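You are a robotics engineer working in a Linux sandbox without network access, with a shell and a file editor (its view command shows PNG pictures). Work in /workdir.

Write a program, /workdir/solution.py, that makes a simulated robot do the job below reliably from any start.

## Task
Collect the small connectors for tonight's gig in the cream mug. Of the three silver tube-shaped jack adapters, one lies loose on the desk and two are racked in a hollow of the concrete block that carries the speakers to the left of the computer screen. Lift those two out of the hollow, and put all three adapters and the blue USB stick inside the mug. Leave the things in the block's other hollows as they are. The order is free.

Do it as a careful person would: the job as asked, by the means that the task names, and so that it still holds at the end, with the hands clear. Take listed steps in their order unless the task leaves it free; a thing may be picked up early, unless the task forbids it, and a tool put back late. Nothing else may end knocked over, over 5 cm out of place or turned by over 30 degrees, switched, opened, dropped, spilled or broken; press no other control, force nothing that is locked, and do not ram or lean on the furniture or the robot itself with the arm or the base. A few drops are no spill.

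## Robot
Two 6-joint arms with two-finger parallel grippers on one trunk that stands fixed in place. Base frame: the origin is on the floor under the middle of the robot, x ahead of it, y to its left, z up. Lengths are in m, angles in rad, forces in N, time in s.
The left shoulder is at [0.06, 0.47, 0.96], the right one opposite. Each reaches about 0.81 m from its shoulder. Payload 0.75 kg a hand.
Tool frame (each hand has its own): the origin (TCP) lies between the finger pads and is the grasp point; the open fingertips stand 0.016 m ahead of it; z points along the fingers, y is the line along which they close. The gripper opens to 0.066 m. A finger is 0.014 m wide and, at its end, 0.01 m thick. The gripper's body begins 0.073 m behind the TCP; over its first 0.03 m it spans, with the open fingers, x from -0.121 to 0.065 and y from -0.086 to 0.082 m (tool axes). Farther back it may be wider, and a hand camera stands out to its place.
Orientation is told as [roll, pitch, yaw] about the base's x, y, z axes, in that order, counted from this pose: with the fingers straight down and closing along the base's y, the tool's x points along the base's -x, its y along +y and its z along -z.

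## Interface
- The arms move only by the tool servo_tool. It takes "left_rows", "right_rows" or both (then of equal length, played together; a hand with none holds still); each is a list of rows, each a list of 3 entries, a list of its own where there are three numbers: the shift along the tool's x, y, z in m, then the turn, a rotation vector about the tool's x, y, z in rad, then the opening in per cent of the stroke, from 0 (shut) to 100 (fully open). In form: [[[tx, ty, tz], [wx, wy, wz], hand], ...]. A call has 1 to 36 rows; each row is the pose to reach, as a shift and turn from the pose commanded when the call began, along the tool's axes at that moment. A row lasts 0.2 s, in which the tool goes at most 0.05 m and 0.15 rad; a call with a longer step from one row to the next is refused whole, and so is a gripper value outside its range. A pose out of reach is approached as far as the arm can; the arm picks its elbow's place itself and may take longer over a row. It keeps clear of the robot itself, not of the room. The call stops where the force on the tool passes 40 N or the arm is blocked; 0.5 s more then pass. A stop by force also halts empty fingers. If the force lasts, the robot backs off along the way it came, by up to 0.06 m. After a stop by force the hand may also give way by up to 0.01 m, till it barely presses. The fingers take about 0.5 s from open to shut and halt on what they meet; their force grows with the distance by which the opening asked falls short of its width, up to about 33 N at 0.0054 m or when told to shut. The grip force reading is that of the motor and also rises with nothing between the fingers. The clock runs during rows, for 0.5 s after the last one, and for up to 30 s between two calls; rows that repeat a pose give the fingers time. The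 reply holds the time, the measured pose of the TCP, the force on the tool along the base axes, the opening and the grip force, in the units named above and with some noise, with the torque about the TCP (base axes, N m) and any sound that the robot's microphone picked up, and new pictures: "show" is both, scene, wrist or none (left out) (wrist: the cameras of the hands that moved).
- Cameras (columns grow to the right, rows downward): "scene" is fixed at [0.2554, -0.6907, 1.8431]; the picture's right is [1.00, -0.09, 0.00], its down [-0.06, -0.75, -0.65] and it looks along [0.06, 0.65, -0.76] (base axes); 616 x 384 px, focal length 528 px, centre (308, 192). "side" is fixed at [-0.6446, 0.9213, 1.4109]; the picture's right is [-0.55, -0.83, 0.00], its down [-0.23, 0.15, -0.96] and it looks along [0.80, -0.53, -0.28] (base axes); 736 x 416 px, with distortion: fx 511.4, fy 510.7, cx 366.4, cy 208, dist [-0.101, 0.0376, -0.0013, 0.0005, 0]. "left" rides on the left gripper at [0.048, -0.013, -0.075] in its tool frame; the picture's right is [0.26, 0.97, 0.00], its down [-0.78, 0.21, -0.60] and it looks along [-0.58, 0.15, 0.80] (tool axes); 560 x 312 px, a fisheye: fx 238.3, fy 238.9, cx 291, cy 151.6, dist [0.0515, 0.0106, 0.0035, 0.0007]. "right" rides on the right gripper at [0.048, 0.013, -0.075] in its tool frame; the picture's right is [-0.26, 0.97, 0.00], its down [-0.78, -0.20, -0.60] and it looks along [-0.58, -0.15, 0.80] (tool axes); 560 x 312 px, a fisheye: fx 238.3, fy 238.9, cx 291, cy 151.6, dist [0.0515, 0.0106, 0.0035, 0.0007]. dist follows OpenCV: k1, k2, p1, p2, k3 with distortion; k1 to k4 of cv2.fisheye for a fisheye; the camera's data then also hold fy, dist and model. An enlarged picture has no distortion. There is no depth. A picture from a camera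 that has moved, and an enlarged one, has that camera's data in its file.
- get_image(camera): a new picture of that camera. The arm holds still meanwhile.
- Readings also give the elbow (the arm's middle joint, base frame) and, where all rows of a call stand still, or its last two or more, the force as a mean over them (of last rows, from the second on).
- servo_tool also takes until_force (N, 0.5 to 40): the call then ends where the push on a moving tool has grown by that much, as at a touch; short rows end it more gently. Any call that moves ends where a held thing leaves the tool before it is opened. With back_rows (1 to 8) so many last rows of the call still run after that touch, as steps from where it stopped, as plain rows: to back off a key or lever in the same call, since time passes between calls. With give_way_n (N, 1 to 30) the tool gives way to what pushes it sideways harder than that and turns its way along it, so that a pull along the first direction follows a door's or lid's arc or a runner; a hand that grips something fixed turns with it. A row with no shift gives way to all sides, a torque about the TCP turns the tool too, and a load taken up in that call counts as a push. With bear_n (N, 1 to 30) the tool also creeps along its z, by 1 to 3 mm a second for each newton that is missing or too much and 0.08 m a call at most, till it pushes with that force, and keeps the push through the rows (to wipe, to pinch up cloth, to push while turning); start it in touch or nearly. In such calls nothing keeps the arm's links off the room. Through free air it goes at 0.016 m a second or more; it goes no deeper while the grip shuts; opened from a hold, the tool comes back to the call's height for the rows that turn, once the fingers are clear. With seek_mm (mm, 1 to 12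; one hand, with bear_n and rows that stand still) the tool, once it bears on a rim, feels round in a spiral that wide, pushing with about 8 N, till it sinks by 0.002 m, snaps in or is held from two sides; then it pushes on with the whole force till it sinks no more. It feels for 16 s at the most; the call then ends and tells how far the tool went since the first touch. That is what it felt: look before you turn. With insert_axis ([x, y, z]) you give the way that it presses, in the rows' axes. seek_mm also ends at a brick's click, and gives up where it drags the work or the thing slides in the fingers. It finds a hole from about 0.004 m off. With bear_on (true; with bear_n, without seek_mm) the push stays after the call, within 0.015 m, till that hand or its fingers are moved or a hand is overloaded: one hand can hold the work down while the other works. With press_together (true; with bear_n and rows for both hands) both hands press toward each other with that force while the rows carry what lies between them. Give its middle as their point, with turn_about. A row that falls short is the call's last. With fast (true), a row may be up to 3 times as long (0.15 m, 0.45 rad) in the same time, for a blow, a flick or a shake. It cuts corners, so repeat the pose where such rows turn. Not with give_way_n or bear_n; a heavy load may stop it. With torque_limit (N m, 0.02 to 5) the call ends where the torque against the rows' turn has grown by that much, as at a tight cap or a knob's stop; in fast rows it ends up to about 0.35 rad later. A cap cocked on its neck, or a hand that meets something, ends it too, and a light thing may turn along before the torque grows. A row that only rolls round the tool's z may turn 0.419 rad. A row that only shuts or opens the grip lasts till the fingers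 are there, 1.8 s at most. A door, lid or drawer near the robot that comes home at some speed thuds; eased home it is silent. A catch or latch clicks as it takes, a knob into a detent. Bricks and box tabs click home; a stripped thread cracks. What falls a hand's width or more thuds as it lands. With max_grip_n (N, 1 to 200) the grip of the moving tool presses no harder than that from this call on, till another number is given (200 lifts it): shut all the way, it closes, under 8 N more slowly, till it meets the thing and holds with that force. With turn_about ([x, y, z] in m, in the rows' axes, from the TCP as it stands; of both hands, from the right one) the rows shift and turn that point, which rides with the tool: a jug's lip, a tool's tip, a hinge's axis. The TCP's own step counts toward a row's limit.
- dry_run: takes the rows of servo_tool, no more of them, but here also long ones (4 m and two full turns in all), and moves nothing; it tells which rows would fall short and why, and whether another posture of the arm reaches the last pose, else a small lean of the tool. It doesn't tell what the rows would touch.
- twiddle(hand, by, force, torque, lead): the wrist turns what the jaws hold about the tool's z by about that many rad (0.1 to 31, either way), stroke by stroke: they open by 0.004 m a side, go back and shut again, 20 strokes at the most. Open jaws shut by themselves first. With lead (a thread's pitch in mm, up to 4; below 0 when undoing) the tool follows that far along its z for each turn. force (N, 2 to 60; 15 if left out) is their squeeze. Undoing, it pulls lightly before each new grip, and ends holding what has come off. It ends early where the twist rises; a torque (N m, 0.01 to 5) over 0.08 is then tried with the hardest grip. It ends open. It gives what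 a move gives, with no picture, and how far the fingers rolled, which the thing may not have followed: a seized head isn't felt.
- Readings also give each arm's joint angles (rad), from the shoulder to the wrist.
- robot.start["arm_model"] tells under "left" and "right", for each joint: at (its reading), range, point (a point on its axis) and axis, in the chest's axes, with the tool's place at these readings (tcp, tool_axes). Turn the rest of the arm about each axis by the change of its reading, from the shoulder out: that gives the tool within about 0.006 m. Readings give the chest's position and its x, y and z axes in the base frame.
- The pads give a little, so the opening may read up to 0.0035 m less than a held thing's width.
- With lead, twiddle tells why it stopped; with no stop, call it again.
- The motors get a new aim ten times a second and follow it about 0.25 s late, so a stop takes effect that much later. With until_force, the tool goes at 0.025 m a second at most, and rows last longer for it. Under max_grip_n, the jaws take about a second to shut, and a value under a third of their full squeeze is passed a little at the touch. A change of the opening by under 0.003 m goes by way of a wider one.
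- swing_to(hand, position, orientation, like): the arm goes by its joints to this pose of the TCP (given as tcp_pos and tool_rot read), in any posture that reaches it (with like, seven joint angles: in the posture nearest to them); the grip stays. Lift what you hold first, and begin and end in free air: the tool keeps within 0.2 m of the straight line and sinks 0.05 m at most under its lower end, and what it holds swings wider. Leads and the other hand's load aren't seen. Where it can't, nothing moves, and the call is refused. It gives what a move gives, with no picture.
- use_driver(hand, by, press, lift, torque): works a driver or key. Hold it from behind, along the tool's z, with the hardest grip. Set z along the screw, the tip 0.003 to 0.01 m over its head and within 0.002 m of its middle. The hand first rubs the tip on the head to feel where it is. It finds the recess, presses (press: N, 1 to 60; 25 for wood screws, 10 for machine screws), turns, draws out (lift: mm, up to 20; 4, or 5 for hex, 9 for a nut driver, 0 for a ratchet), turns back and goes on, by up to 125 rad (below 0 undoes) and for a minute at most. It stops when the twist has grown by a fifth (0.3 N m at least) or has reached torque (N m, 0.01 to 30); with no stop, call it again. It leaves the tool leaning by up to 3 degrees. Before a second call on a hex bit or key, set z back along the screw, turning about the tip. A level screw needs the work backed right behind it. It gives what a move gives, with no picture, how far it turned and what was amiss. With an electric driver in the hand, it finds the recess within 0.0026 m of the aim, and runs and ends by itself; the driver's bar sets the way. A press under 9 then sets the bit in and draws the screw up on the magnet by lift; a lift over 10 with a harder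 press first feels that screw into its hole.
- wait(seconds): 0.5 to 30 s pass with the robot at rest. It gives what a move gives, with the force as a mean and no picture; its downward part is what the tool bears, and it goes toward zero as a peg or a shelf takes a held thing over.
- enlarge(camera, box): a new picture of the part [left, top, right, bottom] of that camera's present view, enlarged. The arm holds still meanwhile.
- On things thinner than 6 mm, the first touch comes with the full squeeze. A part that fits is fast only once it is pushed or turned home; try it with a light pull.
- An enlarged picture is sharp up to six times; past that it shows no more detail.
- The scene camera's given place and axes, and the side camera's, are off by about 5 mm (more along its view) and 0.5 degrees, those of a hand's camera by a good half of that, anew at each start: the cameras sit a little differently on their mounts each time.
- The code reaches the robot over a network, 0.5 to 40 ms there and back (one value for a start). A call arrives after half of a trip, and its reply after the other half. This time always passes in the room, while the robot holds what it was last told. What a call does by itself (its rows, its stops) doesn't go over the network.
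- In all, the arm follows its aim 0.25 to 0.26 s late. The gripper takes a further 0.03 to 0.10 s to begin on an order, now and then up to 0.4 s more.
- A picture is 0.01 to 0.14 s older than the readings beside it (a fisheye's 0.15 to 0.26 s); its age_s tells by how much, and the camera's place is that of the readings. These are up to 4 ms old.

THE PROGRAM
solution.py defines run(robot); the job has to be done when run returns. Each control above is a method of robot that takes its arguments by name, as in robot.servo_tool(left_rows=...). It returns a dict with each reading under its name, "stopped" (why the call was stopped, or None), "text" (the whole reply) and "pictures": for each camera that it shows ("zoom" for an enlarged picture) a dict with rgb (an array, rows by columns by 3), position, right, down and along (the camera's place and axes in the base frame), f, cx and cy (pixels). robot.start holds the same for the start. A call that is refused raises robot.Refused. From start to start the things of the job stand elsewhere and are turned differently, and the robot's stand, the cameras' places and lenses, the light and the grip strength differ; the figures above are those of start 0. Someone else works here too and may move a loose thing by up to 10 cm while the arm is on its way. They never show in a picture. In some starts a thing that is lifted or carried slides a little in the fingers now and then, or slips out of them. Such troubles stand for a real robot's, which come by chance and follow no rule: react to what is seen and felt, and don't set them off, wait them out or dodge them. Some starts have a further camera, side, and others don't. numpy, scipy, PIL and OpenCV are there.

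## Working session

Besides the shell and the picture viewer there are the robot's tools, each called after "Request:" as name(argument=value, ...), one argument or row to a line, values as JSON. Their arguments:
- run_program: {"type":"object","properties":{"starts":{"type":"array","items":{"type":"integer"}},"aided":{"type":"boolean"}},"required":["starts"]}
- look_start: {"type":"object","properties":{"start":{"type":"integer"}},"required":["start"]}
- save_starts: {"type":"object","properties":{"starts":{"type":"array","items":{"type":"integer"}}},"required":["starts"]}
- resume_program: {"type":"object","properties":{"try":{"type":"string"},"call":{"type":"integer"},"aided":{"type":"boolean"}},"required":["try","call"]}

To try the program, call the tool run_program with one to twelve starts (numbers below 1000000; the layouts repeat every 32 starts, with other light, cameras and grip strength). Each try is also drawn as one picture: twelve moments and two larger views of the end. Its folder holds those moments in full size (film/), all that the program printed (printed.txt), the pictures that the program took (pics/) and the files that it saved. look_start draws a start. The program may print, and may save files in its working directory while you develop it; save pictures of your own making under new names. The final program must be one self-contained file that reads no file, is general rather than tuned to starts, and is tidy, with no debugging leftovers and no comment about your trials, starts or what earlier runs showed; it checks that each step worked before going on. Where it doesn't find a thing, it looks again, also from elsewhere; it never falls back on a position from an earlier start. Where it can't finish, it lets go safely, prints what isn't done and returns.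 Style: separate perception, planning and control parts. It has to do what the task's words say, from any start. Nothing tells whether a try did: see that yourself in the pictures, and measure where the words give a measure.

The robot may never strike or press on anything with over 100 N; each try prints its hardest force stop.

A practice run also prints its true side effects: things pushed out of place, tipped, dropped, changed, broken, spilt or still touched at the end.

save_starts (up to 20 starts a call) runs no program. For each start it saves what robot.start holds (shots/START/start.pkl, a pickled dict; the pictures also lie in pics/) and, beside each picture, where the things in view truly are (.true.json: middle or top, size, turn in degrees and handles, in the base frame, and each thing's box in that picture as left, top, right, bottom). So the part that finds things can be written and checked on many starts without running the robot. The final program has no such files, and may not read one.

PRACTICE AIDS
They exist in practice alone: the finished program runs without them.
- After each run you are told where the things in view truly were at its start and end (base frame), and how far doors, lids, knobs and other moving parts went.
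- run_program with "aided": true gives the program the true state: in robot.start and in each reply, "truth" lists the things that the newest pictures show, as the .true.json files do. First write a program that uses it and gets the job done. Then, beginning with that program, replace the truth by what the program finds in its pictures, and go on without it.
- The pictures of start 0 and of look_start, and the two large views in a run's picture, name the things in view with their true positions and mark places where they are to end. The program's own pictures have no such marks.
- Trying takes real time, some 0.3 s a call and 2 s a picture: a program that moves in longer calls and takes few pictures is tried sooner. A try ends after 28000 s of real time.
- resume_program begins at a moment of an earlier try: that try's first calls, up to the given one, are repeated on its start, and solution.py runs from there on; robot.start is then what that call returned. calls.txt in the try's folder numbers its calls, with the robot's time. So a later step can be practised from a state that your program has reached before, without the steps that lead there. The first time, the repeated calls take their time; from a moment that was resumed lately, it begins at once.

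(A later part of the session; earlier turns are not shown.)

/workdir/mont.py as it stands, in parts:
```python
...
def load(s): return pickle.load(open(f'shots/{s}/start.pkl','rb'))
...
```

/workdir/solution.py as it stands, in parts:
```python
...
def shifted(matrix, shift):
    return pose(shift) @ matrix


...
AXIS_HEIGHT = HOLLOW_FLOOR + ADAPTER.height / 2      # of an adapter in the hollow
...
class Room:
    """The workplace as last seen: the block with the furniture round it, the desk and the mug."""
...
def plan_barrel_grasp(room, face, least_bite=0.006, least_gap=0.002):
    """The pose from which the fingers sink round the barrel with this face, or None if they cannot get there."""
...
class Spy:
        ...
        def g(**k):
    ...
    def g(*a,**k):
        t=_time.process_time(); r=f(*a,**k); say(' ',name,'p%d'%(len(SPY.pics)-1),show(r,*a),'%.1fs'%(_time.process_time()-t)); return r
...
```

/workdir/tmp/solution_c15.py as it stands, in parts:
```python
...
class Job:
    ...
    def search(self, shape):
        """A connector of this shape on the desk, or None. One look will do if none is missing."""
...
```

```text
truly, at the start (base frame, m): jack adapter middle [0.642, 0.283, 1.0], turned -58.0 degrees; mug middle [0.446, 0.039, 0.847], turned 91.0 degrees; jack adapter middle [0.664, 0.25, 1.0], turned -60.0 degrees; jack adapter middle [0.474, 0.13, 0.806], turned -90.0 degrees; usb stick middle [0.546, 0.07, 0.804], turned -90.0 degrees; floor lamp switch middle [0.585, 0.93, 0.991], turned to 24.0 degrees (shut 0.0, open 24.0); piano e 2 key middle [0.392, -0.097, 0.73], turned to -0.0 degrees (shut 0.0, open 3.0); piano f 2 key middle [0.391, -0.119, 0.73], turned to -0.0 degrees (shut 0.0, open 3.0); piano d 2 key middle [0.393, -0.072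, 0.731], turned to -0.0 degrees (shut 0.0, open 3.0); ctrl key middle [0.44, -0.289, 0.807], slid to -0.0 (shut 0.0, open 0.002); piano g 2 key middle [0.392, -0.143, 0.73], turned to -0.0 degrees (shut 0.0, open 3.0); piano c 2 key middle [0.392, -0.048, 0.73], turned to -0.0 degrees (shut 0.0, open 3.0); piano a 2 key middle [0.392, -0.167, 0.73], turned to -0.0 degrees (shut 0.0, open 3.0); piano b 2 key middle [0.391, -0.191, 0.73], turned to -0.0 degrees (shut 0.0, open 3.0); shift key middle [0.458, -0.299, 0.809], slid to -0.0 (shut 0.0, open 0.002); fn key middle [0.439, -0.313, 0.807], slid to -0.0 (shut 0.0, open 0.002)
truly, at the end (base frame, m): jack adapter middle [0.437, -0.035, 0.812], turned -143.0 degrees; mug middle [0.432, -0.025, 0.847], turned 93.0 degrees; jack adapter middle [0.418, -0.036, 0.829], turned -117.0 degrees; jack adapter middle [0.44, -0.068, 0.831], turned -50.0 degrees; usb stick middle [0.442, -0.046, 0.823], turned -114.0 degrees; recorder new button middle [0.56, 0.296, 0.875], slid to -0.0 (shut 0.0, open 0.002); recorder power button middle [0.556, 0.314, 0.875], slid to -0.0 (shut 0.0, open 0.002); recorder check button middle [0.564, 0.278, 0.875], slid to -0.0 (shut 0.0, open 0.002); recorder play button middle [0.568, 0.26, 0.875], slid to -0.0 (shut 0.0, open 0.002); recorder record button middle [0.572, 0.242, 0.875], slid to -0.0 (shut 0.0, open 0.002); portable recorder middle [0.588, 0.283, 0.848], turned -78.0 degrees; pocket tuner middle [0.711, 0.176, 1.013], turned -59.0 degrees; left key middle [0.433, -0.561, 0.807], slid to -0.0 (shut 0.0, open 0.002); ctrl key middle [0.433, -0.529, 0.807], slid to -0.0 (shut 0.0, open 0.002); down key middle [0.432, -0.58, 0.807], slid to -0.0 (shut 0.0, open 0.002); right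 key middle [0.432, -0.599, 0.807], slid to -0.0 (shut 0.0, open 0.002)
truly, parts that move: floor lamp switch turns from 0 (shut) to 24 (open) degrees: 24 at the start, 24 to 24 on the way, 24 at the end; piano e 2 key turns from 0 (shut) to 3 (open) degrees: -0 at the start, -0 to -0 on the way, -0 at the end; piano f 2 key turns from 0 (shut) to 3 (open) degrees: -0 at the start, -0 to -0 on the way, -0 at the end; piano d 2 key turns from 0 (shut) to 3 (open) degrees: -0 at the start, -0 to -0 on the way, -0 at the end; ctrl key slides from 0 (shut) to 2 (open) mm: -0 at the start, -0 to -0 on the way, -0 at the end; piano g 2 key turns from 0 (shut) to 3 (open) degrees: -0 at the start, -0 to -0 on the way, -0 at the end; piano c 2 key turns from 0 (shut) to 3 (open) degrees: -0 at the start, -0 to -0 on the way, -0 at the end; piano a 2 key turns from 0 (shut) to 3 (open) degrees: -0 at the start, -0 to -0 on the way, -0 at the end
A jack adapter is in the mug.
A jack adapter is in the mug.
A jack adapter is in the mug.
A USB stick is in the mug.
All four connectors are in the mug.
calls 207 pics 57 cpu 113

start 357: the program ran to its end; ended at 394 s after 191 calls; force stops 0; side effects: none; picture: runs/071_start357/film.png
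truly, at the start (base frame, m): jack adapter middle [0.592, 0.333, 1.0], turned -58.0 degrees; mug middle [0.397, -0.054, 0.847], turned -154.0 degrees; jack adapter middle [0.614, 0.3, 1.0], turned -60.0 degrees; jack adapter middle [0.424, 0.18, 0.806], turned -90.0 degrees; usb stick middle [0.496, 0.12, 0.804], turned -90.0 degrees; ctrl key middle [0.39, -0.239, 0.807], slid to -0.0 (shut 0.0, open 0.002); fn key middle [0.389, -0.263, 0.807], slid to -0.0 (shut 0.0, open 0.002); shift key middle [0.408, -0.249, 0.809], slid to -0.0 (shut 0.0, open 0.002); caps key middle [0.426, -0.245, 0.81], slid to -0.0 (shut 0.0, open 0.002); alt key middle [0.389, -0.286, 0.807], slid to -0.0 (shut 0.0, open 0.002); tab key middle [0.444, -0.243, 0.812], slid to -0.0 (shut 0.0, open 0.002); z key middle [0.407, -0.279, 0.809], slid to -0.0 (shut 0.0, open 0.002); a key middle [0.425, -0.271, 0.81], slid to -0.0 (shut 0.0, open 0.002); tick key middle [0.462, -0.239, 0.814], slid to -0.0 (shut 0.0, open 0.002); q key middle [0.444, -0.266, 0.812], slid to -0.0 (shut 0.0, open 0.002); x key middle [0.406, -0.298, 0.809], slid to -0.0 (shut 0.0, open 0.002)
truly, at the end (base frame, m): jack adapter middle [0.413, -0.055, 0.813], turned 67.0 degrees; mug middle [0.397, -0.054, 0.847], turned -154.0 degrees; jack adapter middle [0.426, -0.044, 0.813], turned -138.0 degrees; jack adapter middle [0.414, -0.065, 0.831], turned -31.0 degrees; usb stick middle [0.413, -0.032, 0.837], turned 56.0 degrees; recorder record button middle [0.522, 0.292, 0.875], slid to -0.0 (shut 0.0, open 0.002); recorder play button middle [0.518, 0.31, 0.875], slid to -0.0 (shut 0.0, open 0.002); recorder check button middle [0.514, 0.328, 0.875], slid to -0.0 (shut 0.0, open 0.002); recorder new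 button middle [0.51, 0.346, 0.875], slid to -0.0 (shut 0.0, open 0.002); recorder power button middle [0.506, 0.364, 0.875], slid to -0.0 (shut 0.0, open 0.002); portable recorder middle [0.538, 0.333, 0.848], turned -78.0 degrees; pocket tuner middle [0.661, 0.226, 1.013], turned -59.0 degrees; right key middle [0.382, -0.549, 0.807], slid to -0.0 (shut 0.0, open 0.002); pad 0 key middle [0.381, -0.581, 0.807], slid to -0.0 (shut 0.0, open 0.002); down key middle [0.382, -0.53, 0.807], slid to -0.0 (shut 0.0, open 0.002); left key middle [0.383, -0.511, 0.807], slid to -0.0 (shut 0.0, open 0.002)
truly, parts that move: ctrl key slides from 0 (shut) to 2 (open) mm: -0 at the start, -0 to -0 on the way, -0 at the end; fn key slides from 0 (shut) to 2 (open) mm: -0 at the start, -0 to -0 on the way, -0 at the end; shift key slides from 0 (shut) to 2 (open) mm: -0 at the start, -0 to -0 on the way, -0 at the end; caps key slides from 0 (shut) to 2 (open) mm: -0 at the start, -0 to -0 on the way, -0 at the end; alt key slides from 0 (shut) to 2 (open) mm: -0 at the start, -0 to -0 on the way, -0 at the end; tab key slides from 0 (shut) to 2 (open) mm: -0 at the start, -0 to -0 on the way, -0 at the end; z key slides from 0 (shut) to 2 (open) mm: -0 at the start, -0 to -0 on the way, -0 at the end; a key slides from 0 (shut) to 2 (open) mm: -0 at the start, -0 to -0 on the way, -0 at the end
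A jack adapter is in the mug.
A jack adapter is in the mug.
A jack adapter is in the mug.
A USB stick is in the mug.
All four connectors are in the mug.
calls 191 pics 55 cpu 95

start 358: the program ran to its end; ended at 471 s after 242 calls; force stops 0; side effects: none; picture: runs/071_start358/film.png
truly, at the start (base frame, m): jack adapter middle [0.692, 0.283, 1.0], turned -58.0 degrees; mug middle [0.488, -0.03, 0.847], turned 132.0 degrees; jack adapter middle [0.714, 0.25, 1.0], turned -60.0 degrees; jack adapter middle [0.524, 0.13, 0.806], turned -90.0 degrees; usb stick middle [0.596, 0.07, 0.804], turned -90.0 degrees; ctrl key middle [0.49, -0.289, 0.807], slid to -0.0 (shut 0.0, open 0.002); fn key middle [0.489, -0.313, 0.807], slid to -0.0 (shut 0.0, open 0.002); shift key middle [0.508, -0.299, 0.809], slid to -0.0 (shut 0.0, open 0.002); alt key middle [0.489, -0.336, 0.807], slid to -0.0 (shut 0.0, open 0.002); caps key middle [0.526, -0.295, 0.81], slid to -0.0 (shut 0.0, open 0.002); z key middle [0.507, -0.329, 0.809], slid to -0.0 (shut 0.0, open 0.002); a key middle [0.525, -0.321, 0.81], slid to -0.0 (shut 0.0, open 0.002); x key middle [0.506, -0.348, 0.809], slid to -0.0 (shut 0.0, open 0.002); tab key middle [0.544, -0.293, 0.812], slid to -0.0 (shut 0.0, open 0.002); s key middle [0.525, -0.339, 0.81], slid to -0.0 (shut 0.0, open 0.002); q key middle [0.544, -0.316, 0.812], slid to -0.0 (shut 0.0, open 0.002)
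truly, at the end (base frame, m): jack adapter middle [0.503, -0.052, 0.813], turned 98.0 degrees; mug middle [0.488, -0.03, 0.847], turned 132.0 degrees; jack adapter middle [0.499, -0.03, 0.812], turned -98.0 degrees; jack adapter middle [0.493, -0.061, 0.819], turned 56.0 degrees; usb stick middle [0.51, -0.052, 0.829], turned 35.0 degrees; recorder power button middle [0.606, 0.314, 0.875], slid to -0.0 (shut 0.0, open 0.002); recorder new button middle [0.61, 0.296, 0.875], slid to -0.0 (shut 0.0, open 0.002); recorder check button middle [0.614, 0.278, 0.875], slid to -0.0 (shut 0.0, open 0.002); recorder play button middle [0.618, 0.26, 0.875], slid to -0.0 (shut 0.0, open 0.002); recorder record button middle [0.622, 0.242, 0.875], slid to -0.0 (shut 0.0, open 0.002); portable recorder middle [0.638, 0.283, 0.848], turned -78.0 degrees; pocket tuner middle [0.761, 0.176, 1.013], turned -59.0 degrees; left key middle [0.483, -0.561, 0.807], slid to -0.0 (shut 0.0, open 0.002); ctrl key middle [0.484, -0.529, 0.807], slid to -0.0 (shut 0.0, open 0.002); right key middle [0.482, -0.599, 0.807], slid to -0.0 (shut 0.0, open 0.002)
truly, parts that move: ctrl key slides from 0 (shut) to 2 (open) mm: -0 at the start, -0 to -0 on the way, -0 at the end; fn key slides from 0 (shut) to 2 (open) mm: -0 at the start, -0 to -0 on the way, -0 at the end; shift key slides from 0 (shut) to 2 (open) mm: -0 at the start, -0 to -0 on the way, -0 at the end; alt key slides from 0 (shut) to 2 (open) mm: -0 at the start, -0 to -0 on the way, -0 at the end; caps key slides from 0 (shut) to 2 (open) mm: -0 at the start, -0 to -0 on the way, -0 at the end; z key slides from 0 (shut) to 2 (open) mm: -0 at the start, -0 to -0 on the way, -0 at the end; a key slides from 0 (shut) to 2 (open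) mm: -0 at the start, -0 to -0 on the way, -0 at the end; x key slides from 0 (shut) to 2 (open) mm: -0 at the start, -0 to -0 on the way, -0 at the end
A jack adapter is in the mug.
A jack adapter is in the mug.
A jack adapter is in the mug.
A USB stick is in the mug.
All four connectors are in the mug.
calls 242 pics 59 cpu 98

start 359: the program ran to its end; ended at 544 s after 273 calls; force stops 0; side effects: none; picture: runs/071_start359/film.png
truly, at the start (base frame, m): jack adapter middle [0.642, 0.283, 1.0], turned -58.0 degrees; mug middle [0.4, -0.062, 0.847], turned 56.0 degrees; jack adapter middle [0.664, 0.25, 1.0], turned -60.0 degrees; jack adapter middle [0.474, 0.13, 0.806], turned -90.0 degrees; usb stick middle [0.546, 0.07, 0.804], turned -90.0 degrees; ctrl key middle [0.44, -0.289, 0.807], slid to -0.0 (shut 0.0, open 0.002); fn key middle [0.439, -0.313, 0.807], slid to -0.0 (shut 0.0, open 0.002); shift key middle [0.458, -0.299, 0.809], slid to -0.0 (shut 0.0, open 0.002); caps key middle [0.476, -0.295, 0.81], slid to -0.0 (shut 0.0, open 0.002); alt key middle [0.439, -0.336, 0.807], slid to -0.0 (shut 0.0, open 0.002); z key middle [0.457, -0.329, 0.809], slid to -0.0 (shut 0.0, open 0.002); a key middle [0.475, -0.321, 0.81], slid to -0.0 (shut 0.0, open 0.002); tab key middle [0.494, -0.293, 0.812], slid to -0.0 (shut 0.0, open 0.002); x key middle [0.456, -0.348, 0.809], slid to -0.0 (shut 0.0, open 0.002); q key middle [0.494, -0.316, 0.812], slid to -0.0 (shut 0.0, open 0.002); s key middle [0.475, -0.339, 0.81], slid to -0.0 (shut 0.0, open 0.002)
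truly, at the end (base frame, m): jack adapter middle [0.431, -0.028, 0.841], turned -105.0 degrees; mug middle [0.466, -0.026, 0.847], turned 55.0 degrees; jack adapter middle [0.462, -0.035, 0.813], turned -95.0 degrees; jack adapter middle [0.471, -0.05, 0.816], turned -33.0 degrees; usb stick middle [0.455, -0.048, 0.821], turned -90.0 degrees; recorder new button middle [0.56, 0.296, 0.875], slid to -0.0 (shut 0.0, open 0.002); recorder check button middle [0.564, 0.278, 0.875], slid to -0.0 (shut 0.0, open 0.002); recorder power button middle [0.556, 0.314, 0.875], slid to -0.0 (shut 0.0, open 0.002); recorder play button middle [0.568, 0.26, 0.875], slid to -0.0 (shut 0.0, open 0.002); recorder record button middle [0.572, 0.242, 0.875], slid to -0.0 (shut 0.0, open 0.002); portable recorder middle [0.588, 0.283, 0.848], turned -78.0 degrees; pocket tuner middle [0.711, 0.176, 1.013], turned -59.0 degrees; left key middle [0.433, -0.561, 0.807], slid to -0.0 (shut 0.0, open 0.002); down key middle [0.432, -0.58, 0.807], slid to -0.0 (shut 0.0, open 0.002); ctrl key middle [0.434, -0.529, 0.807], slid to -0.0 (shut 0.0, open 0.002); right key middle [0.432, -0.599, 0.807], slid to -0.0 (shut 0.0, open 0.002)
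truly, parts that move: ctrl key slides from 0 (shut) to 2 (open) mm: -0 at the start, -0 to -0 on the way, -0 at the end; fn key slides from 0 (shut) to 2 (open) mm: -0 at the start, -0 to -0 on the way, -0 at the end; shift key slides from 0 (shut) to 2 (open) mm: -0 at the start, -0 to -0 on the way, -0 at the end; caps key slides from 0 (shut) to 2 (open) mm: -0 at the start, -0 to -0 on the way, -0 at the end; alt key slides from 0 (shut) to 2 (open) mm: -0 at the start, -0 to -0 on the way, -0 at the end; z key slides from 0 (shut) to 2 (open) mm: -0 at the start, -0 to -0 on the way, -0 at the end; a key slides from 0 (shut) to 2 (open) mm: -0 at the start, -0 to -0 on the way, -0 at the end; tab key slides from 0 (shut) to 2 (open) mm: -0 at the start, -0 to -0 on the way, -0 at the end
A jack adapter is in the mug.
A jack adapter is in the mug.
A jack adapter is in the mug.
A USB stick is in the mug.
All four connectors are in the mug.
calls 273 pics 70 cpu 122

start 360: the program ran to its end; ended at 436 s after 220 calls; force stops 0; side effects: none; picture: runs/071_start360/film.png
truly, at the start (base frame, m): mug middle [0.343, 0.056, 0.847], turned 88.0 degrees; jack adapter middle [0.614, 0.2, 1.0], turned -60.0 degrees; jack adapter middle [0.424, 0.08, 0.806], turned -90.0 degrees; usb stick middle [0.496, 0.02, 0.804], turned -90.0 degrees; space bar middle [0.387, -0.456, 0.807], slid to -0.0 (shut 0.0, open 0.002); n key middle [0.404, -0.472, 0.809], slid to -0.0 (shut 0.0, open 0.002); b key middle [0.405, -0.454, 0.809], slid to -0.0 (shut 0.0, open 0.002); m key middle [0.404, -0.491, 0.809], slid to -0.0 (shut 0.0, open 0.002); alt key middle [0.385, -0.525, 0.807], slid to -0.0 (shut 0.0, open 0.002); v key middle [0.405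, -0.435, 0.809], slid to -0.0 (shut 0.0, open 0.002); comma key middle [0.404, -0.51, 0.809], slid to -0.0 (shut 0.0, open 0.002); c key middle [0.406, -0.417, 0.809], slid to -0.0 (shut 0.0, open 0.002); h key middle [0.423, -0.464, 0.81], slid to -0.0 (shut 0.0, open 0.002); j key middle [0.422, -0.482, 0.81], slid to -0.0 (shut 0.0, open 0.002); dot key middle [0.403, -0.528, 0.809], slid to -0.0 (shut 0.0, open 0.002); menu key middle [0.384, -0.549, 0.807], slid to -0.0 (shut 0.0, open 0.002)
truly, at the end (base frame, m): jack adapter middle [0.347, 0.037, 0.812], turned -77.0 degrees; mug middle [0.343, 0.056, 0.847], turned 88.0 degrees; jack adapter middle [0.346, 0.055, 0.813], turned 88.0 degrees; jack adapter middle [0.362, 0.035, 0.816], turned 165.0 degrees; usb stick middle [0.341, 0.031, 0.822], turned -52.0 degrees; recorder new button middle [0.51, 0.246, 0.875], slid to -0.0 (shut 0.0, open 0.002); recorder check button middle [0.514, 0.228, 0.875], slid to -0.0 (shut 0.0, open 0.002); recorder play button middle [0.518, 0.21, 0.875], slid to -0.0 (shut 0.0, open 0.002); recorder record button middle [0.522, 0.192, 0.875], slid to -0.0 (shut 0.0, open 0.002); portable recorder middle [0.538, 0.233, 0.848], turned -78.0 degrees; menu key middle [0.384, -0.549, 0.807], slid to -0.0 (shut 0.0, open 0.002); ctrl key middle [0.384, -0.579, 0.807], slid to -0.0 (shut 0.0, open 0.002); alt key middle [0.385, -0.525, 0.807], slid to -0.0 (shut 0.0, open 0.002); left key middle [0.383, -0.611, 0.807], slid to -0.0 (shut 0.0, open 0.002); down key middle [0.382, -0.63, 0.807], slid to -0.0 (shut 0.0, open 0.002); slash key middle [0.403, -0.547, 0.809], slid to -0.0 (shut 0.0, open 0.002)
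truly, parts that move: space bar slides from 0 (shut) to 2 (open) mm: -0 at the start, -0 to -0 on the way, -0 at the end; n key slides from 0 (shut) to 2 (open) mm: -0 at the start, -0 to -0 on the way, -0 at the end; b key slides from 0 (shut) to 2 (open) mm: -0 at the start, -0 to -0 on the way, -0 at the end; m key slides from 0 (shut) to 2 (open) mm: -0 at the start, -0 to -0 on the way, -0 at the end; alt key slides from 0 (shut) to 2 (open) mm: -0 at the start, -0 to -0 on the way, -0 at the end; v key slides from 0 (shut) to 2 (open) mm: -0 at the start, -0 to -0 on the way, -0 at the end; comma key slides from 0 (shut) to 2 (open) mm: -0 at the start, -0 to -0 on the way, -0 at the end; c key slides from 0 (shut) to 2 (open) mm: -0 at the start, -0 to -0 on the way, -0 at the end
A jack adapter is in the mug.
A jack adapter is in the mug.
A jack adapter is in the mug.
A USB stick is in the mug.
All four connectors are in the mug.
calls 220 pics 56 cpu 113

start 361: the program ran to its end; ended at 533 s after 277 calls; force stops 1, the hardest at 40 N; side effects: none; picture: runs/071_start361/film.png
truly, at the start (base frame, m): jack adapter middle [0.692, 0.333, 1.0], turned -58.0 degrees; mug middle [0.485, 0.039, 0.847], turned -140.0 degrees; jack adapter middle [0.714, 0.3, 1.0], turned -60.0 degrees; jack adapter middle [0.524, 0.18, 0.806], turned -90.0 degrees; usb stick middle [0.596, 0.12, 0.804], turned -90.0 degrees; ctrl key middle [0.49, -0.239, 0.807], slid to -0.0 (shut 0.0, open 0.002); fn key middle [0.489, -0.263, 0.807], slid to -0.0 (shut 0.0, open 0.002); shift key middle [0.508, -0.249, 0.809], slid to -0.0 (shut 0.0, open 0.002); alt key middle [0.489, -0.286, 0.807], slid to -0.0 (shut 0.0, open 0.002); piano g 2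 key middle [0.442, -0.092, 0.73], turned to -0.0 degrees (shut 0.0, open 3.0); piano a 2 key middle [0.442, -0.117, 0.73], turned to -0.0 degrees (shut 0.0, open 3.0); piano f 2 key middle [0.441, -0.069, 0.73], turned to -0.0 degrees (shut 0.0, open 3.0); caps key middle [0.526, -0.245, 0.81], slid to -0.0 (shut 0.0, open 0.002); piano b 2 key middle [0.441, -0.14, 0.73], turned to -0.0 degrees (shut 0.0, open 3.0); piano e 2 key middle [0.442, -0.046, 0.73], turned to -0.0 degrees (shut 0.0, open 3.0); piano c 3 key middle [0.442, -0.163, 0.73], turned to -0.0 degrees (shut 0.0, open 3.0)
truly, at the end (base frame, m): jack adapter middle [0.49, 0.052, 0.813], turned -171.0 degrees; mug middle [0.482, 0.044, 0.847], turned -145.0 degrees; jack adapter middle [0.474, 0.05, 0.831], turned -160.0 degrees; jack adapter middle [0.501, 0.047, 0.818], turned -135.0 degrees; usb stick middle [0.506, 0.064, 0.817], turned 50.0 degrees; recorder play button middle [0.618, 0.31, 0.875], slid to -0.0 (shut 0.0, open 0.002); recorder check button middle [0.614, 0.328, 0.875], slid to -0.0 (shut 0.0, open 0.002); recorder record button middle [0.622, 0.292, 0.875], slid to -0.0 (shut 0.0, open 0.002); recorder new button middle [0.61, 0.346, 0.875], slid to -0.0 (shut 0.0, open 0.002); recorder power button middle [0.606, 0.364, 0.875], slid to -0.0 (shut 0.0, open 0.002); portable recorder middle [0.638, 0.333, 0.848], turned -78.0 degrees; pocket tuner middle [0.761, 0.226, 1.013], turned -59.0 degrees; piano c 2 key middle [0.442, 0.002, 0.73], turned to -0.0 degrees (shut 0.0, open 3.0); right key middle [0.482, -0.549, 0.807], slid to -0.0 (shut 0.0, open 0.002); down key middle [0.482, -0.53, 0.807], slid to -0.0 (shut 0.0, open 0.002); pad 0 key middle [0.481, -0.581, 0.807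], slid to -0.0 (shut 0.0, open 0.002)
truly, parts that move: ctrl key slides from 0 (shut) to 2 (open) mm: -0 at the start, -0 to -0 on the way, -0 at the end; fn key slides from 0 (shut) to 2 (open) mm: -0 at the start, -0 to -0 on the way, -0 at the end; shift key slides from 0 (shut) to 2 (open) mm: -0 at the start, -0 to -0 on the way, -0 at the end; alt key slides from 0 (shut) to 2 (open) mm: -0 at the start, -0 to -0 on the way, -0 at the end; piano g 2 key turns from 0 (shut) to 3 (open) degrees: -0 at the start, -0 to -0 on the way, -0 at the end; piano a 2 key turns from 0 (shut) to 3 (open) degrees: -0 at the start, -0 to -0 on the way, -0 at the end; piano f 2 key turns from 0 (shut) to 3 (open) degrees: -0 at the start, -0 to -0 on the way, -0 at the end; caps key slides from 0 (shut) to 2 (open) mm: -0 at the start, -0 to -0 on the way, -0 at the end
A jack adapter is in the mug.
A jack adapter is in the mug.
A jack adapter is in the mug.
Setback: stopped in row 7 (left hand): the force on the tool passed its limit at 40 N (the readings are from after the stop); the commanded pose is now the measured one
A USB stick is in the mug.
All four connectors are in the mug.
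calls 277 pics 71 cpu 121
```

```bash
cd /workdir; python3 dev/events.py 071; grep -n "STOP" -B14 -A12 runs/071_start361/trace.txt | cut -c1-230
```

```text
071_start350 in: jjju moves: 122:j[424 130]>[43 59] | 123 jack adapter is not where it was')
071_start351 in: jjju moves: 139:j[476 231]>[-14  -3] 227:j[590 189]>[-14   1] | 90 STOP stopped in row 8 (left hand): the hel 90 SOUND ['heard: thud'] 91 jack adapter has slipped out of the finger 139 STOP stopped in row 9 (left hand): the he 140 jack adapter has slipped out of the finge
071_start352 in: jjju moves: 123:j[424 130]>[71 -3] | 96 SOUND ['heard: thud'] 124 jack adapter is not where it was') 158 SOUND ['heard: thud']
071_start353 in: jjju moves: 180:m[464  33]>[ 21 -77] 240:m[485 -42]>[-21  75] |
071_start354 in: jjju moves: |
071_start355 in: jjju moves: 219:u[546  70]>[ 2 -6] | 72 SOUND ['heard: thud'] 179 SOUND ['heard: thud']
071_start356 in: jjju moves: 15:m[446  39]>[-14 -64] |
071_start357 in: jjju moves: |
071_start358 in: jjju moves: 61:j[714 251]>[-6 -1] |
071_start359 in: jjju moves: 25:m[400 -62]>[66 35] 213:m[464 -27]>[-35   1] 236:u[546  70]>[ 1 -6] 267:m[429 -28]>[31 -3] 268:m[460 -31]>[5 4] |
071_start360 in: jjju moves: |
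071_start361 in: jjju moves: 50:j[715 300]>[-6 -4] 183:m[486  41]>[-16   4] 272:m[466  48]>[16 -4] | 64 SOUND ['heard: thud'] 206 STOP stopped in row 7 (left hand): the fo 207 stopped in row 7 (left hand): the force o
77-170   plan_desk_grasp p50 None 0.4s
78-170   plan_desk_grasp p50 h180 d110 l4 tip [21.1 -0.  -0.2] op 36 gap 17 0.2s
79-170   plan_mug_shift p50 [-20.   0.   0.] 3.1s
80-170 slide_mug
81-173   find_mug p51 (array([501.6,  50.2, 802.9]), 0.66) 0.4s
82-173   sight_mug p51 mug [501.6  50.2 802.9] held mid [ 15.1  36.5 145.9] j[495  47 812] y-152 t95 m[485  39 847] y-139 t0 j[476  44 831] y-164 t0 j[506  43 819] y-123 t110 u[596 120 804] y-90 t90
83-175   find_mug p52 (array([500.4,  49.4, 801.7]), 0.69) 0.3s
84-175   sight_mug p52 mug [500.4  49.4 801.7] held mid [ 25.8  31.5 111.2] j[495  47 812] y-152 t95 m[485  39 847] y-139 t0 j[476  44 831] y-164 t0 j[506  43 819] y-123 t110 u[596 120 804] y-90 t90
85-187   find_mug p53 (array([484.2,  55.2, 802.7]), 0.68) 0.4s
86-187   plan_desk_grasp p53 h180 d110 l4 tip [21.1 -0.  -0.2] op 36 gap 12 0.4s
87-189   find_again p54 0.90[600.4 118.8 808.8] h3 0.6s
88-189   find_mug p54 (array([518.4,  72.2, 806.6]), 0.07) 0.4s
89-193   find_again p55 0.90[598.3 118.1 808.8] h2 0.4s
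90-196   find_again p56 0.86[597.6 116.7 808.8] h2 0.4s
91:206 STOP stopped in row 7 (left hand): the force on the tool passed its limit at 40 N (the readings are from after the stop); the commanded pose is now the measured one 
92-207 EXC in touch_down Setback('stopped in row 7 (left hand): the force on the tool passed its limit at 40 N (the readings are from after the stop); the commanded pose is now the measured one')
93-208 fetch_loose USB stick
94-208 search USB stick
95-211   find_mug p57 (array([487.5,  57.9, 801.6]), 0.83) 0.3s
96-211   find_connectors p57 0.68[601.3 127.1 809.3] h0 2.3s
97-212   find_connectors p58 0.80[599.3 127.1 809.3] h0 1.4s
98-212   plan_desk_grasp p58 h180 d110 l4 tip [21.1 -0.  -0.2] op 36 gap 11 0.5s
99-214   find_again p59 0.89[599.7 120.5 809.3] h3 0.6s
100-214   find_mug p59 (array([486.6,  53.4, 802.1]), 0.84) 0.4s
101-214   plan_desk_grasp p59 h165 d110 l4 tip [29. -0. -0.] op 40 gap 10 1.7s
102-216   find_again p60 0.90[600.7 119.4 809.3] h2 0.5s
103-216   find_mug p60 (array([485.8,  51.3, 799.6]), 0.54) 0.3s
```

```bash
cd /workdir && grep -n "slipped" -B4 -A14 runs/071_start351/trace.txt | cut -c1-260
```

```text
29-86   grip p29 op 11.7 held [   5.8   -0.     2.5   -0.1 -107.8   -0.1] j[ 644  382 1000] y-62 t90 m[409  -4 847] y-67 t0 j[393  17 813] y151 t90 j[474 230 806] y-90 t90 u[546 170 804] y-90 t90
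30-86 deliver
31-90 STOP stopped in row 8 (left hand): the held thing left the tool; the commanded pose is now the measured one 
32-90 SOUND ['heard: thud']
33:91 EXC in deliver Setback('the jack adapter has slipped out of the fingers')
34-92 deliver
35-92 fetch_racked
36-92 look_into_hollow
37-104   find_barrel_faces p36 0.20[108.3 -16.9   7.1] 0.19[121.9 -24.8   6.5] 0.18[126.8   3.6   7.1] j[590 189 806] y-174 t90 m[409  -4 847] y-67 t0 j[393  17 813] y151 t90 j[474 230 806] y-90 t90 u[546 170 804] y-90 t90 5.1s
38-104 fetch_loose jack adapter
39-104 search jack adapter
40-108   find_mug p37 (array([397.9,  20.2, 789.1]), 0.76) 1.5s
41-108   find_connectors p37 0.79[487.9 237.8 811.3] h0 0.59[601.9 183.8 811.3] h90 7.3s
42-109   find_connectors p38 0.62[486.9 236.8 811.3] h0 3.3s
43-109   plan_desk_grasp p38 h180 d105 l0 tip [11.  -0.  -3.8] op 30 gap 43 0.1s
44-111   find_again p39 0.67[480.2 234.4 811.3] h-5 1.6s
45-111   find_mug p39 (array([386.7,  -2. , 776.1]), 0.35) 1.3s
46-114   find_again p40 0.62[477.4 229.5 811.3] h-6 1.6s
47-117   find_again p41 0.50[475.3 226.7 811.3] h-6 1.4s
--
51-136   find_again p43 0.39[471.8 224.  806.8] h-5 1.5s
52-138   grip p43 op 11.6 held [ -10.6    0.     9.3 -178.2   -0.1  -23.7] j[590 189 806] y-174 t90 m[409  -4 847] y-67 t0 j[393  17 813] y151 t90 j[476 231 806] y-88 t90 u[546 170 804] y-90 t90
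53-138 deliver
54-139 STOP stopped in row 9 (left hand): the held thing left the tool; the commanded pose is now the measured one 
55:140 EXC in deliver Setback('the jack adapter has slipped out of the fingers')
56-141 deliver
57-141 fetch_loose jack adapter
58-141 search jack adapter
59-144   find_mug p44 (array([397.8,  19.7, 789.4]), 0.84) 0.5s
60-144   find_connectors p44 0.69[477.4 237.8 806.3] h-30 0.51[606.4 182.3 806.3] h90 2.2s
61-145   find_connectors p45 0.61[475.4 237.8 806.3] h-30 1.4s
62-145   plan_desk_grasp p45 h-0 d90 l0 tip [10.   0.  -5.7] op 30 gap 15 0.0s
63-147   find_again p46 0.64[466.6 236.8 806.3] h-25 0.7s
64-147   find_mug p46 (array([406.6,  78.2, 775.3]), 0.15) 0.5s
65-150   find_again p47 0.77[461.7 231.9 806.3] h-26 0.4s
66-152   find_again p48 0.74[459.6 229.1 806.3] h-26 0.5s
67-162   touch_down p48 799.5 F [ 4. -2. 20.]
68-163   find_again p49 0.60[458.8 227.2 805.2] h-27 0.4s
69-165   grip p49 op 10.4 held [  13.2    0.    10.2   -0.  -179.1   -0.4] j[590 189 806] y-174 t90 m[409  -4 847] y-67 t0 j[393  17 813] y151 t90 j[464 232 808] y-109 t90 u[546 170 804] y-90 t90
```

```bash
cd /workdir && python3 - <<'EOF'
import pickle,numpy as np
np.set_printoptions(precision=1,suppress=True,linewidth=170)
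log=pickle.load(open('runs/071_start361/data.pkl','rb'))['log']
for i in range(193,209):
    n,r=log[i]
    if 'left_tcp_pos' in r:
        print(i+1,n,np.array(r['left_tcp_pos'])*1e3,np.degrees(r['left_tool_rot']),'F',np.array(r['left_force']),'j',np.round(r['left_joint angles'],2).tolist(),[ (t['name'][0],(np.array(t['centre'])*1e3).round().tolist()) for t in r.get('truth',[]) if t['name'][0] in 'um'])
EOF
sed -n 104,125p runs/071_start361/trace.txt | cut -c1-200
python3 - <<'EOF'
import pickle,numpy as np,glob
# largest force reading at touch_down per run
import re
vals=[]
for f in sorted(glob.glob('/workdir/runs/0[67][1-9]*/trace.txt')):
    for l in open(f):
        m=re.search(r'touch_down p\d+ ([\d.]+) F \[(.*)\]',l)
        if m: vals.append((np.linalg.norm([float(x) for x in m[2].split()]),f.split('/')[-2],m[1]))
vals.sort(reverse=True); print(len(vals),vals[:14], np.median([v[0] for v in vals]))
EOF
```

```text
194 servo_tool [577.6 119.4 846.7] [   4.5   20.2 -176.1] F [-3.9  2.4 -4.1] j [0.65, 0.89, 0.0, 0.92, -0.2, 1.02, -2.36] [('m', [469.0, 45.0, 847.0]), ('u', [596.0, 120.0, 804.0])]
195 servo_tool [579.4 120.4 849. ] [   4.1   20.  -175.9] F [-15.1  11.9  -4.1] j [0.65, 0.9, 0.0, 0.89, -0.2, 1.05, -2.36] [('m', [469.0, 45.0, 847.0]), ('u', [596.0, 120.0, 804.0])]
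197 servo_tool [581.8 118.4 837. ] [   4.    19.9 -176. ] F [ 2.  -1.6 -1.1] j [0.65, 0.93, 0.0, 0.87, -0.2, 1.04, -2.36] [('m', [469.0, 45.0, 847.0]), ('u', [596.0, 120.0, 804.0])]
198 servo_tool [583.3 117.7 832.7] [   3.9   19.9 -176. ] F [-10.9   7.9   2.1] j [0.65, 0.94, 0.0, 0.86, -0.2, 1.04, -2.36] [('m', [469.0, 45.0, 847.0]), ('u', [596.0, 120.0, 804.0])]
199 servo_tool [584.4 117.8 829.3] [   3.8   19.9 -175.8] F [-22.5  15.4   2.5] j [0.65, 0.95, 0.0, 0.85, -0.2, 1.04, -2.36] [('m', [469.0, 45.0, 847.0]), ('u', [596.0, 120.0, 804.0])]
200 servo_tool [585.2 117.7 826.9] [   4.    19.7 -175.7] F [-22.7  16.5   1.8] j [0.64, 0.96, 0.0, 0.84, -0.2, 1.04, -2.36] [('m', [469.0, 45.0, 847.0]), ('u', [596.0, 120.0, 804.0])]
201 servo_tool [586.5 117.6 824.3] [   4.    19.7 -175.7] F [-21.4  14.7   2.2] j [0.64, 0.97, 0.0, 0.84, -0.2, 1.04, -2.36] [('m', [469.0, 45.0, 847.0]), ('u', [596.0, 120.0, 804.0])]
202 servo_tool [589.2 116.3 821.4] [   4.2   19.9 -175.7] F [-25.4  18.7   1. ] j [0.64, 0.98, 0.0, 0.82, -0.2, 1.04, -2.36] [('m', [469.0, 45.0, 847.0]), ('u', [596.0, 120.0, 804.0])]
203 servo_tool [590.  117.3 822.1] [   4.3   19.8 -175.7] F [ 20.9 -16.3  -3. ] j [0.64, 0.98, 0.0, 0.82, -0.19, 1.04, -2.37] [('m', [469.0, 45.0, 847.0]), ('u', [596.0, 120.0, 804.0])]
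204 servo_tool [590.2 117.7 819.6] [   3.8   19.9 -176.1] F [-26.7  20.2   7.4] j [0.64, 0.99, 0.0, 0.81, -0.2, 1.04, -2.37] [('m', [469.0, 45.0, 847.0]), ('u', [596.0, 120.0, 804.0])]
205 servo_tool [590.5 117.4 819.5] [   3.6   19.9 -176.1] F [-29.9  22.6  10.1] j [0.64, 0.99, 0.0, 0.8, -0.2, 1.04, -2.37] [('m', [469.0, 45.0, 847.0]), ('u', [596.0, 120.0, 804.0])]
206 servo_tool [591.9 116.6 819.9] [   3.9   20.  -175.8] F [-14.   11.2  -1.7] j [0.64, 1.0, 0.0, 0.8, -0.2, 1.04, -2.37] [('m', [469.0, 45.0, 847.0]), ('u', [596.0, 120.0, 804.0])]
207 swing_to [592.  116.8 822.2] [   3.8   20.1 -175.7] F [-19.   14.   -2.5] j [0.64, 1.0, 0.0, 0.79, -0.2, 1.05, -2.37] [('m', [469.0, 45.0, 847.0]), ('u', [596.0, 120.0, 804.0])]
208 servo_tool [546.  121.7 948.2] [   3.9   20.3 -175.7] F [11.9 -9.1  3.5] j [0.69, 0.7, 0.0, 0.93, -0.2, 1.21, -2.35] [('m', [469.0, 45.0, 847.0]), ('u', [596.0, 120.0, 804.0])]
209 servo_tool [491.1 129.8 956.8] [  0.1  -9.9 -38.1] F [-0.2  1.1 -2.9] j [0.67, 0.59, 0.0, 1.06, -0.0, 1.32, 0.0] [('m', [469.0, 45.0, 847.0]), ('u', [596.0, 120.0, 804.0])]
219   find_again p61 0.90[597.9 118.  809.3] h2 0.5s
222   find_again p62 0.79[597.9 117.3 809.3] h2 0.6s
233   touch_down p62 799.9 F [-17.  12.   8.]
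234   find_again p63 0.73[594.2 116.3 804.4] h2 0.5s
243   touch_down p63 800.1 F [-28.  19.   6.]
244   find_again p64 0.44[594.6 116.  804.6] h1 0.4s
246   grip p64 op 16.6 held [ -29.9   -0.     4.9 -173.1   -1.1  -31.6] j[479  53 813] y-164 t90 m[469  45 847] y-140 t0 j[459  51 831] y-165 t0 j[490  50 818] y-127 t111 u[598 119 806] y-105 t90
246 deliver
247   plan_release p64 h155 d110 l0 mid [-0.3  0.2 75.6] 0.8s
249   find_mug p65 (array([484.8,  54.9, 807. ]), 0.71) 0.3s
249   sight_mug p65 mug [484.8  54.9 807. ] held mid [-11.2   4.3 142.3] j[479  53 813] y-164 t90 m[469  45 847] y-140 t0 j[459  51 831] y-165 t0 j[490  50 818] y-127 t111 u[476  61 948] y-117 t91
252   find_mug p66 (array([484. ,  53.9, 804.8]), 0.67) 0.2s
252   sight_mug p66 mug [484.   53.9 804.8] held mid [ -0.5   0.6 115.3] j[479  53 813] y-164 t90 m[469  45 847] y-140 t0 j[459  51 831] y-165 t0 j[490  50 818] y-127 t111 u[486  57 919] y-116 t91
257 fetch_loose USB stick
257 search USB stick
260   find_mug p67 (array([487.7,  57.8, 801.3]), 0.87) 0.4s
260   find_connectors p67  2.3s
260 slide_mug
263   find_mug p68 (array([485.5,  56.1, 802.8]), 0.71) 0.5s
263   sight_mug p68 mug [485.5  56.1 802.8] held mid [ 15.1  38.1 146.2] j[478  53 813] y-164 t90 m[469  45 847] y-140 t0 j[459  51 831] y-165 t0 j[489  49 818] y-128 t110 u[491  66 818] y57 t75
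266   find_mug p69 (array([483.6,  55. , 802. ]), 0.74) 0.4s
266   sight_mug p69 mug [483.6  55.  802. ] held mid [ 24.9  30.2 109.3] j[478  53 813] y-164 t90 m[469  45 847] y-140 t0 j[459  51 831] y-165 t0 j[489  49 818] y-128 t110 u[491  66 818] y57 t75
235 [(np.float64(37.282703764614496), '066_start329', '800.3'), (np.float64(36.61966684720111), '062_start217', '971.4'), (np.float64(35.397740040855716), '064_start233', '1015.2'), (np.float64(34.9857113690718), '067_start324', '798.3'), (np.float64(34.36568055487916), '071_start361', '800.1'), (np.float64(34.0147027033899), '066_start305', '801.4'), (np.float64(33.421549934136806), '068_start328', '801.8'), (np.float64(33.19638534539566), '066_start310', '798.6'), (np.float64(32.69556544854363), '063_start233', '967.4'), (np.float64(32.155870381627054), '066_start307', '800.8'), (np.float64(31.32091952673165), '063_start233', '985.6'), (np.float64(31.160872901765767), '065_start298', '798.1'), (np.float64(31.080540535840107), '071_start351', '801.2'), (np.float64(31.064449134018133), '071_start358', '800.3')] 19.672315572906
```

```bash
cd /workdir && cat tmp/ed.py; cat > tmp/gr.py <<'EOF'
import sys; sys.path.insert(0,'/workdir')
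from solution import *
import pickle
pics=pickle.load(open('runs/071_start355/data.pkl','rb'))['pics']
blk=[p['block'] for p in pics if p['block'] is not None and p['tag']=='look_into_hollow'][3]
for dx,dy in((0,0),(.05,0),(-.05,-.05)):
  room=Room(shifted(blk,(dx,dy,0)))
  ys=np.r_[-35:-25:1,-20,0,20,26:36:1]
  print('D\\y ',' '.join('%4d'%y for y in ys))
  for D in (-14,-12,-10,-8,-6,-3,0,5,10,15,20,25,30,35,40,45,50):
    print('%4d'%D,' '.join((lambda g:'%4.1f'%(g.gap*1e3) if g else '   .')(plan_barrel_grasp(room,np.array([D/1e3,y/1e3,AXIS_HEIGHT]))) for y in ys))
  break
EOF
time python3 tmp/gr.py; rm -rf __pycache__; grep -h "find_barrel_faces\|plan_stroke\|pull_forward\|take_barrel\|lay_shim" runs/068_start3{15,18,27}/trace.txt runs/067_start321/trace.txt runs/062*/trace.txt runs/059*/trace.txt | sed 's/ j\[.*//' | cut -c1-150
```

```text
def sub(f,a,b):
    s=open(f).read(); assert s.count(a)==1,(f,a,s.count(a)); open(f,'w').write(s.replace(a,b))
J='src/60_job.py'; P='src/40_planning.py'; C='src/50_control.py'; D='src/30_desk.py'; G='src/10_geometry.py'; B='src/25_block.py'; V='src/20_camera.py'; T='dev/trace.py'
import re
S='src/35_shim.py'
def resub(f,a,b):
    s=open(f).read(); s2,n=re.subn(a,lambda m:b,s,flags=re.S); assert n==1,(a,n); open(f,'w').write(s2)
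D\y   -35  -34  -33  -32  -31  -30  -29  -28  -27  -26  -20    0   20   26   27   28   29   30   31   32   33   34   35
43   find_barrel_faces p15 0.73[ 1.7 19.7  6.6] 0.70[  7.  -19.5   6.4] 0.29[98.5 -8.2  6.4]
43 take_barrel
82   find_barrel_faces p26 0.69[52.3 31.   6.1] 0.35[54.9 26.4  7. ] 0.22[132.5   3.7   5.9]
151 pull_forward
163   find_barrel_faces p47 0.49[54.9 31.5  5.9] 0.19[45.9 23.9  6. ] 0.19[81.5 33.5  6.5]
164   plan_stroke p48 [('h0 d7 l0', array([87.3, 29. , 18.1]), 'slope 16.3'), ('h0 d11 l0', array([87.4, 29. ,  8.1]), 'slope 20.3'), ('h0 d11 l0', ar
201   find_barrel_faces p60 0.61[ 8.  29.7  6.4] 0.26[37.9 31.7  5.9] 0.19[131.6  -3.2   5.9]
202   plan_stroke p61 [('h0 d11 l0', array([40.5, 29. , 18.1]), 'slope 20.0'), ('h0 d11 l0', array([40.5, 29. ,  8.1]), 'slope 20.0'), ('h0 d11 l0', a
234   find_barrel_faces p72 0.53[-9.5 28.8  7. ] 0.26[16.8 30.8  5.8] 0.21[97.5 -8.1  5.9]
257 lay_shim_back
289   find_barrel_faces p87 0.69[-9.1 29.1  6.9] 0.24[-6.  24.3  7.1] 0.24[129.1 -16.1   7. ]
289 take_barrel
332   find_barrel_faces p99 0.24[128.3 -20.    7.1] 0.21[135.7 -12.3   7. ] 0.20[ 57.3 -26.8   5.8]
33   find_barrel_faces p12 0.74[ 4.4 20.   6.7] 0.70[  6.8 -19.2   6.6] 0.28[96.8 -5.7  6.9]
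33 take_barrel
72   find_barrel_faces p23 0.75[52.   2.5  6.1] 0.33[53.5 -2.9  6.4] 0.29[113.1  14.6   7. ]
119 pull_forward
131   find_barrel_faces p42 0.47[49.7  2.2  5.3] 0.21[70.9  1.1  5.8] 0.18[23.   4.1  5.9]
132   plan_stroke p43 [('h0 d12 l0', array([82.1,  2.2, 18.1]), 'slope 16.9'), ('h0 d15 l0', array([82.2,  2.2,  8.1]), 'slope 19.9'), ('h0 d15 l0', a
155   find_barrel_faces p52 0.61[7.3 1.7 6.7] 0.28[39.   2.7  6.5] 0.22[40.1  8.1  5.9]
176 lay_shim_back
206   find_barrel_faces p67 0.74[9.2 1.8 6.4] 0.30[126.    0.4   5.9] 0.29[117.6 -13.4   6. ]
206 take_barrel
246   find_barrel_faces p78 0.23[111.4   1.    7. ] 0.21[133.  -12.5   6.9] 0.21[124.4   8.3   7.1]
40   find_barrel_faces p15 0.62[  7.4 -19.6   6.5] 0.61[ 3.  20.2  5.8] 0.30[111.9  -1.8   6.4]
40 take_barrel
94   find_barrel_faces p28 0.71[51.  30.3  6.1] 0.30[52.5 25.7  7.1] 0.20[115.1 -19.8   5.9]
175 pull_forward
187   find_barrel_faces p51 0.61[57.  30.7  5.8] 0.23[74.9 31.9  6.9] 0.22[48.5 23.8  6. ]
188   plan_stroke p52 [('h0 d16 l0', array([89.5, 29. , 18.1]), 'slope 16.2'), ('h0 d20 l0', array([89.6, 29. ,  8.1]), 'slope 20.2'), ('h0 d20 l0', a
226   find_barrel_faces p64 0.59[21.6 31.   5.7] 0.24[43.2 33.2  6.4] 0.19[15.5 24.3  5.9]
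227   plan_stroke p65 [('h0 d20 l0', array([54.1, 29. , 18.1]), 'slope 20.2'), ('h0 d20 l0', array([54.1, 29. ,  8.1]), 'slope 20.2'), ('h0 d20 l0', a
270   find_barrel_faces p78 0.54[-5.8 30.5  6.9] 0.27[17.6 31.6  5.8] 0.17[-13.   23.5   6. ]
295 lay_shim_back
324   find_barrel_faces p93 0.71[-5.4 30.5  6.8] 0.27[ 8.  29.6  7.1] 0.25[134.7  -2.7   7. ]
324 take_barrel
370   find_barrel_faces p105 0.21[116.6   3.7   6.9] 0.21[ 91.2 -15.9   6.9] 0.20[134.2  -5.6   5.9]
31   find_barrel_faces p12 0.72[ 1.9 19.4  6.7] 0.66[  7.  -19.6   6.5] 0.25[ 47.7 -13.4   5.9]
31 take_barrel
77   find_barrel_faces p24 0.75[90.9  5.   5.5] 0.34[95.2  0.2  7. ] 0.27[136.7  15.9   6.9]
180 pull_forward
192   find_barrel_faces p49 0.72[91.3  4.8  5.5] 0.31[118.2   3.8   6.5] 0.25[66.8 -0.2  6.5]
193   plan_stroke p50 [('h0 d10 l0', array([123.5,   4.8,  18.1]), 'slope 9.9'), ('h0 d13 l0', array([123.6,   4.8,   8.1]), 'slope 12.9'), ('h0 d13 l
222   find_barrel_faces p60 0.63[16.2 -0.5  6.2] 0.29[43.   2.3  5.9] 0.20[47.6 -2.7  6.4]
244 lay_shim_back
274   find_barrel_faces p73 0.73[14.8 -0.5  6.4] 0.28[100.3 -18.2   7. ] 0.26[36.6  1.8  5.9]
274 take_barrel
321   find_barrel_faces p86 0.25[128.1 -17.2   6.5] 0.22[135.8 -10.    6.5] 0.22[138.3  -2.7   7.1]
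15   find_barrel_faces p6 0.72[ 1.1 19.7  6.7] 0.62[ 62.3 -31.4   6.2] 0.26[ 70.  -23.1   6.5]
15 take_barrel
54   find_barrel_faces p17 0.60[ 64.9 -31.7   6.6] 0.26[120.  -15.5   6.8] 0.26[ 64.8 -23.8   6.3]
184 pull_forward
196   find_barrel_faces p48 0.58[ 64.1 -31.8   5.4] 0.23[ 99.6 -32.5   5.9] 0.22[ 62.2 -26.3   7. ]
197   plan_stroke p49 [('h-2 d13 l0', array([ 96.4, -29. ,  18.1]), 'slope 13.1'), ('h-4 d18 l0', array([ 96.6, -29. ,   8.1]), 'slope 18.1'), ('h-4 d
227   find_barrel_faces p60 0.52[ 17.9 -33.5   6.3] 0.26[ 38.8 -32.7   6.8] 0.18[ 19.4 -26.    6.9]
228   plan_stroke p61 [('h-2 d20 l0', array([ 50.4, -29. ,  18.1]), 'slope 19.9'), ('h-2 d20 l0', array([ 50.4, -29. ,   8.1]), 'slope 19.9'), ('h-2 d
260   find_barrel_faces p72 0.54[ -6.4 -33.9   6.6] 0.26[ 24.5 -31.8   6. ] 0.17[-16.3 -24.5   6.5]
282 lay_shim_back
306   find_barrel_faces p85 0.62[ -6.8 -34.    6.6] 0.27[133.1   0.2   6.9] 0.26[133.7   8.4   6.9]
306 take_barrel
354   find_barrel_faces p98 0.25[131.6 -16.3   7. ] 0.25[126.9   0.9   7.1] 0.23[127.4  -7.3   6.9]
14   find_barrel_faces p6 0.72[ 1.7 19.3  6.7] 0.63[ 79.4 -31.4   5.6] 0.29[ 79.  -26.6   7. ]
14 take_barrel
57   find_barrel_faces p18 0.67[ 79.9 -31.4   5.6] 0.28[ 82.5 -26.8   7.2] 0.26[130.4 -13.    7. ]
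291 pull_forward
303   find_barrel_faces p62 0.67[ 78.7 -31.3   5.5] 0.25[103.  -29.6   7. ] 0.19[ 49.6 -27.    6. ]
304   plan_stroke p63 [('h-6 d11 l0', array([110.9, -29. ,  18.1]), 'slope 10.8'), ('h-6 d14 l0', array([111. , -29. ,   8.1]), 'slope 13.8'), ('h-6 d
339   find_barrel_faces p75 0.56[ 10.2 -31.3   6.4] 0.22[ 39.2 -32.8   7. ] 0.17[ 41.8 -27.5   5.9]
340   plan_stroke p76 [('h0 d22 l0', array([ 42.8, -29. ,  18.1]), 'slope 20.0'), ('h0 d22 l0', array([ 42.8, -29. ,   8.1]), 'slope 20.0'), ('h0 d22 
368   find_barrel_faces p86 0.55[ -3.8 -33.3   6.5] 0.24[ 30.  -31.5   6. ] 0.17[67.2  4.9  5.9]
391 lay_shim_back
420   find_barrel_faces p99 0.60[ -5.5 -32.8   6.7] 0.28[134.3  -6.9   6.9] 0.28[136.   10.    6.9]
420 take_barrel
459   find_barrel_faces p111 0.29[101.5 -18.9   6.4] 0.26[ 90.8 -25.5   7. ] 0.25[120.8 -11.6   7. ]Traceback (most recent call last):
  File "/workdir/tmp/gr.py", line 11, in <module>
    print('%4d'%D,' '.join((lambda g:'%4.1f'%(g.gap*1e3) if g else '   .')(plan_barrel_grasp(room,np.array([D/1e3,y/1e3,AXIS_HEIGHT]))) for y in ys))
                  ~~~~~~~~^^^^^^^^^^^^^^^^^^^^^^^^^^^^^^^^^^^^^^^^^^^^^^^^^^^^^^^^^^^^^^^^^^^^^^^^^^^^^^^^^^^^^^^^^^^^^^^^^^^^^^^^^^^^^^^^^^^^^^^^^^
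  File "/workdir/tmp/gr.py", line 11, in <genexpr>
    print('%4d'%D,' '.join((lambda g:'%4.1f'%(g.gap*1e3) if g else '   .')(plan_barrel_grasp(room,np.array([D/1e3,y/1e3,AXIS_HEIGHT]))) for y in ys))
                                                                           ~~~~~~~~~~~~~~~~~^^^^^^^^^^^^^^^^^^^^^^^^^^^^^^^^^^^^^^^^^^
  File "/workdir/solution.py", line 2195, in g
    t=_time.process_time(); r=f(*a,**k); say(' ',name,'p%d'%(len(SPY.pics)-1),show(r,*a),'%.1fs'%(_time.process_time()-t)); return r
                                                                 ^^^
NameError: name 'SPY' is not defined. Did you mean: 'Spy'?

real	0m4.094s
user	0m2.489s
sys	0m0.555s
```

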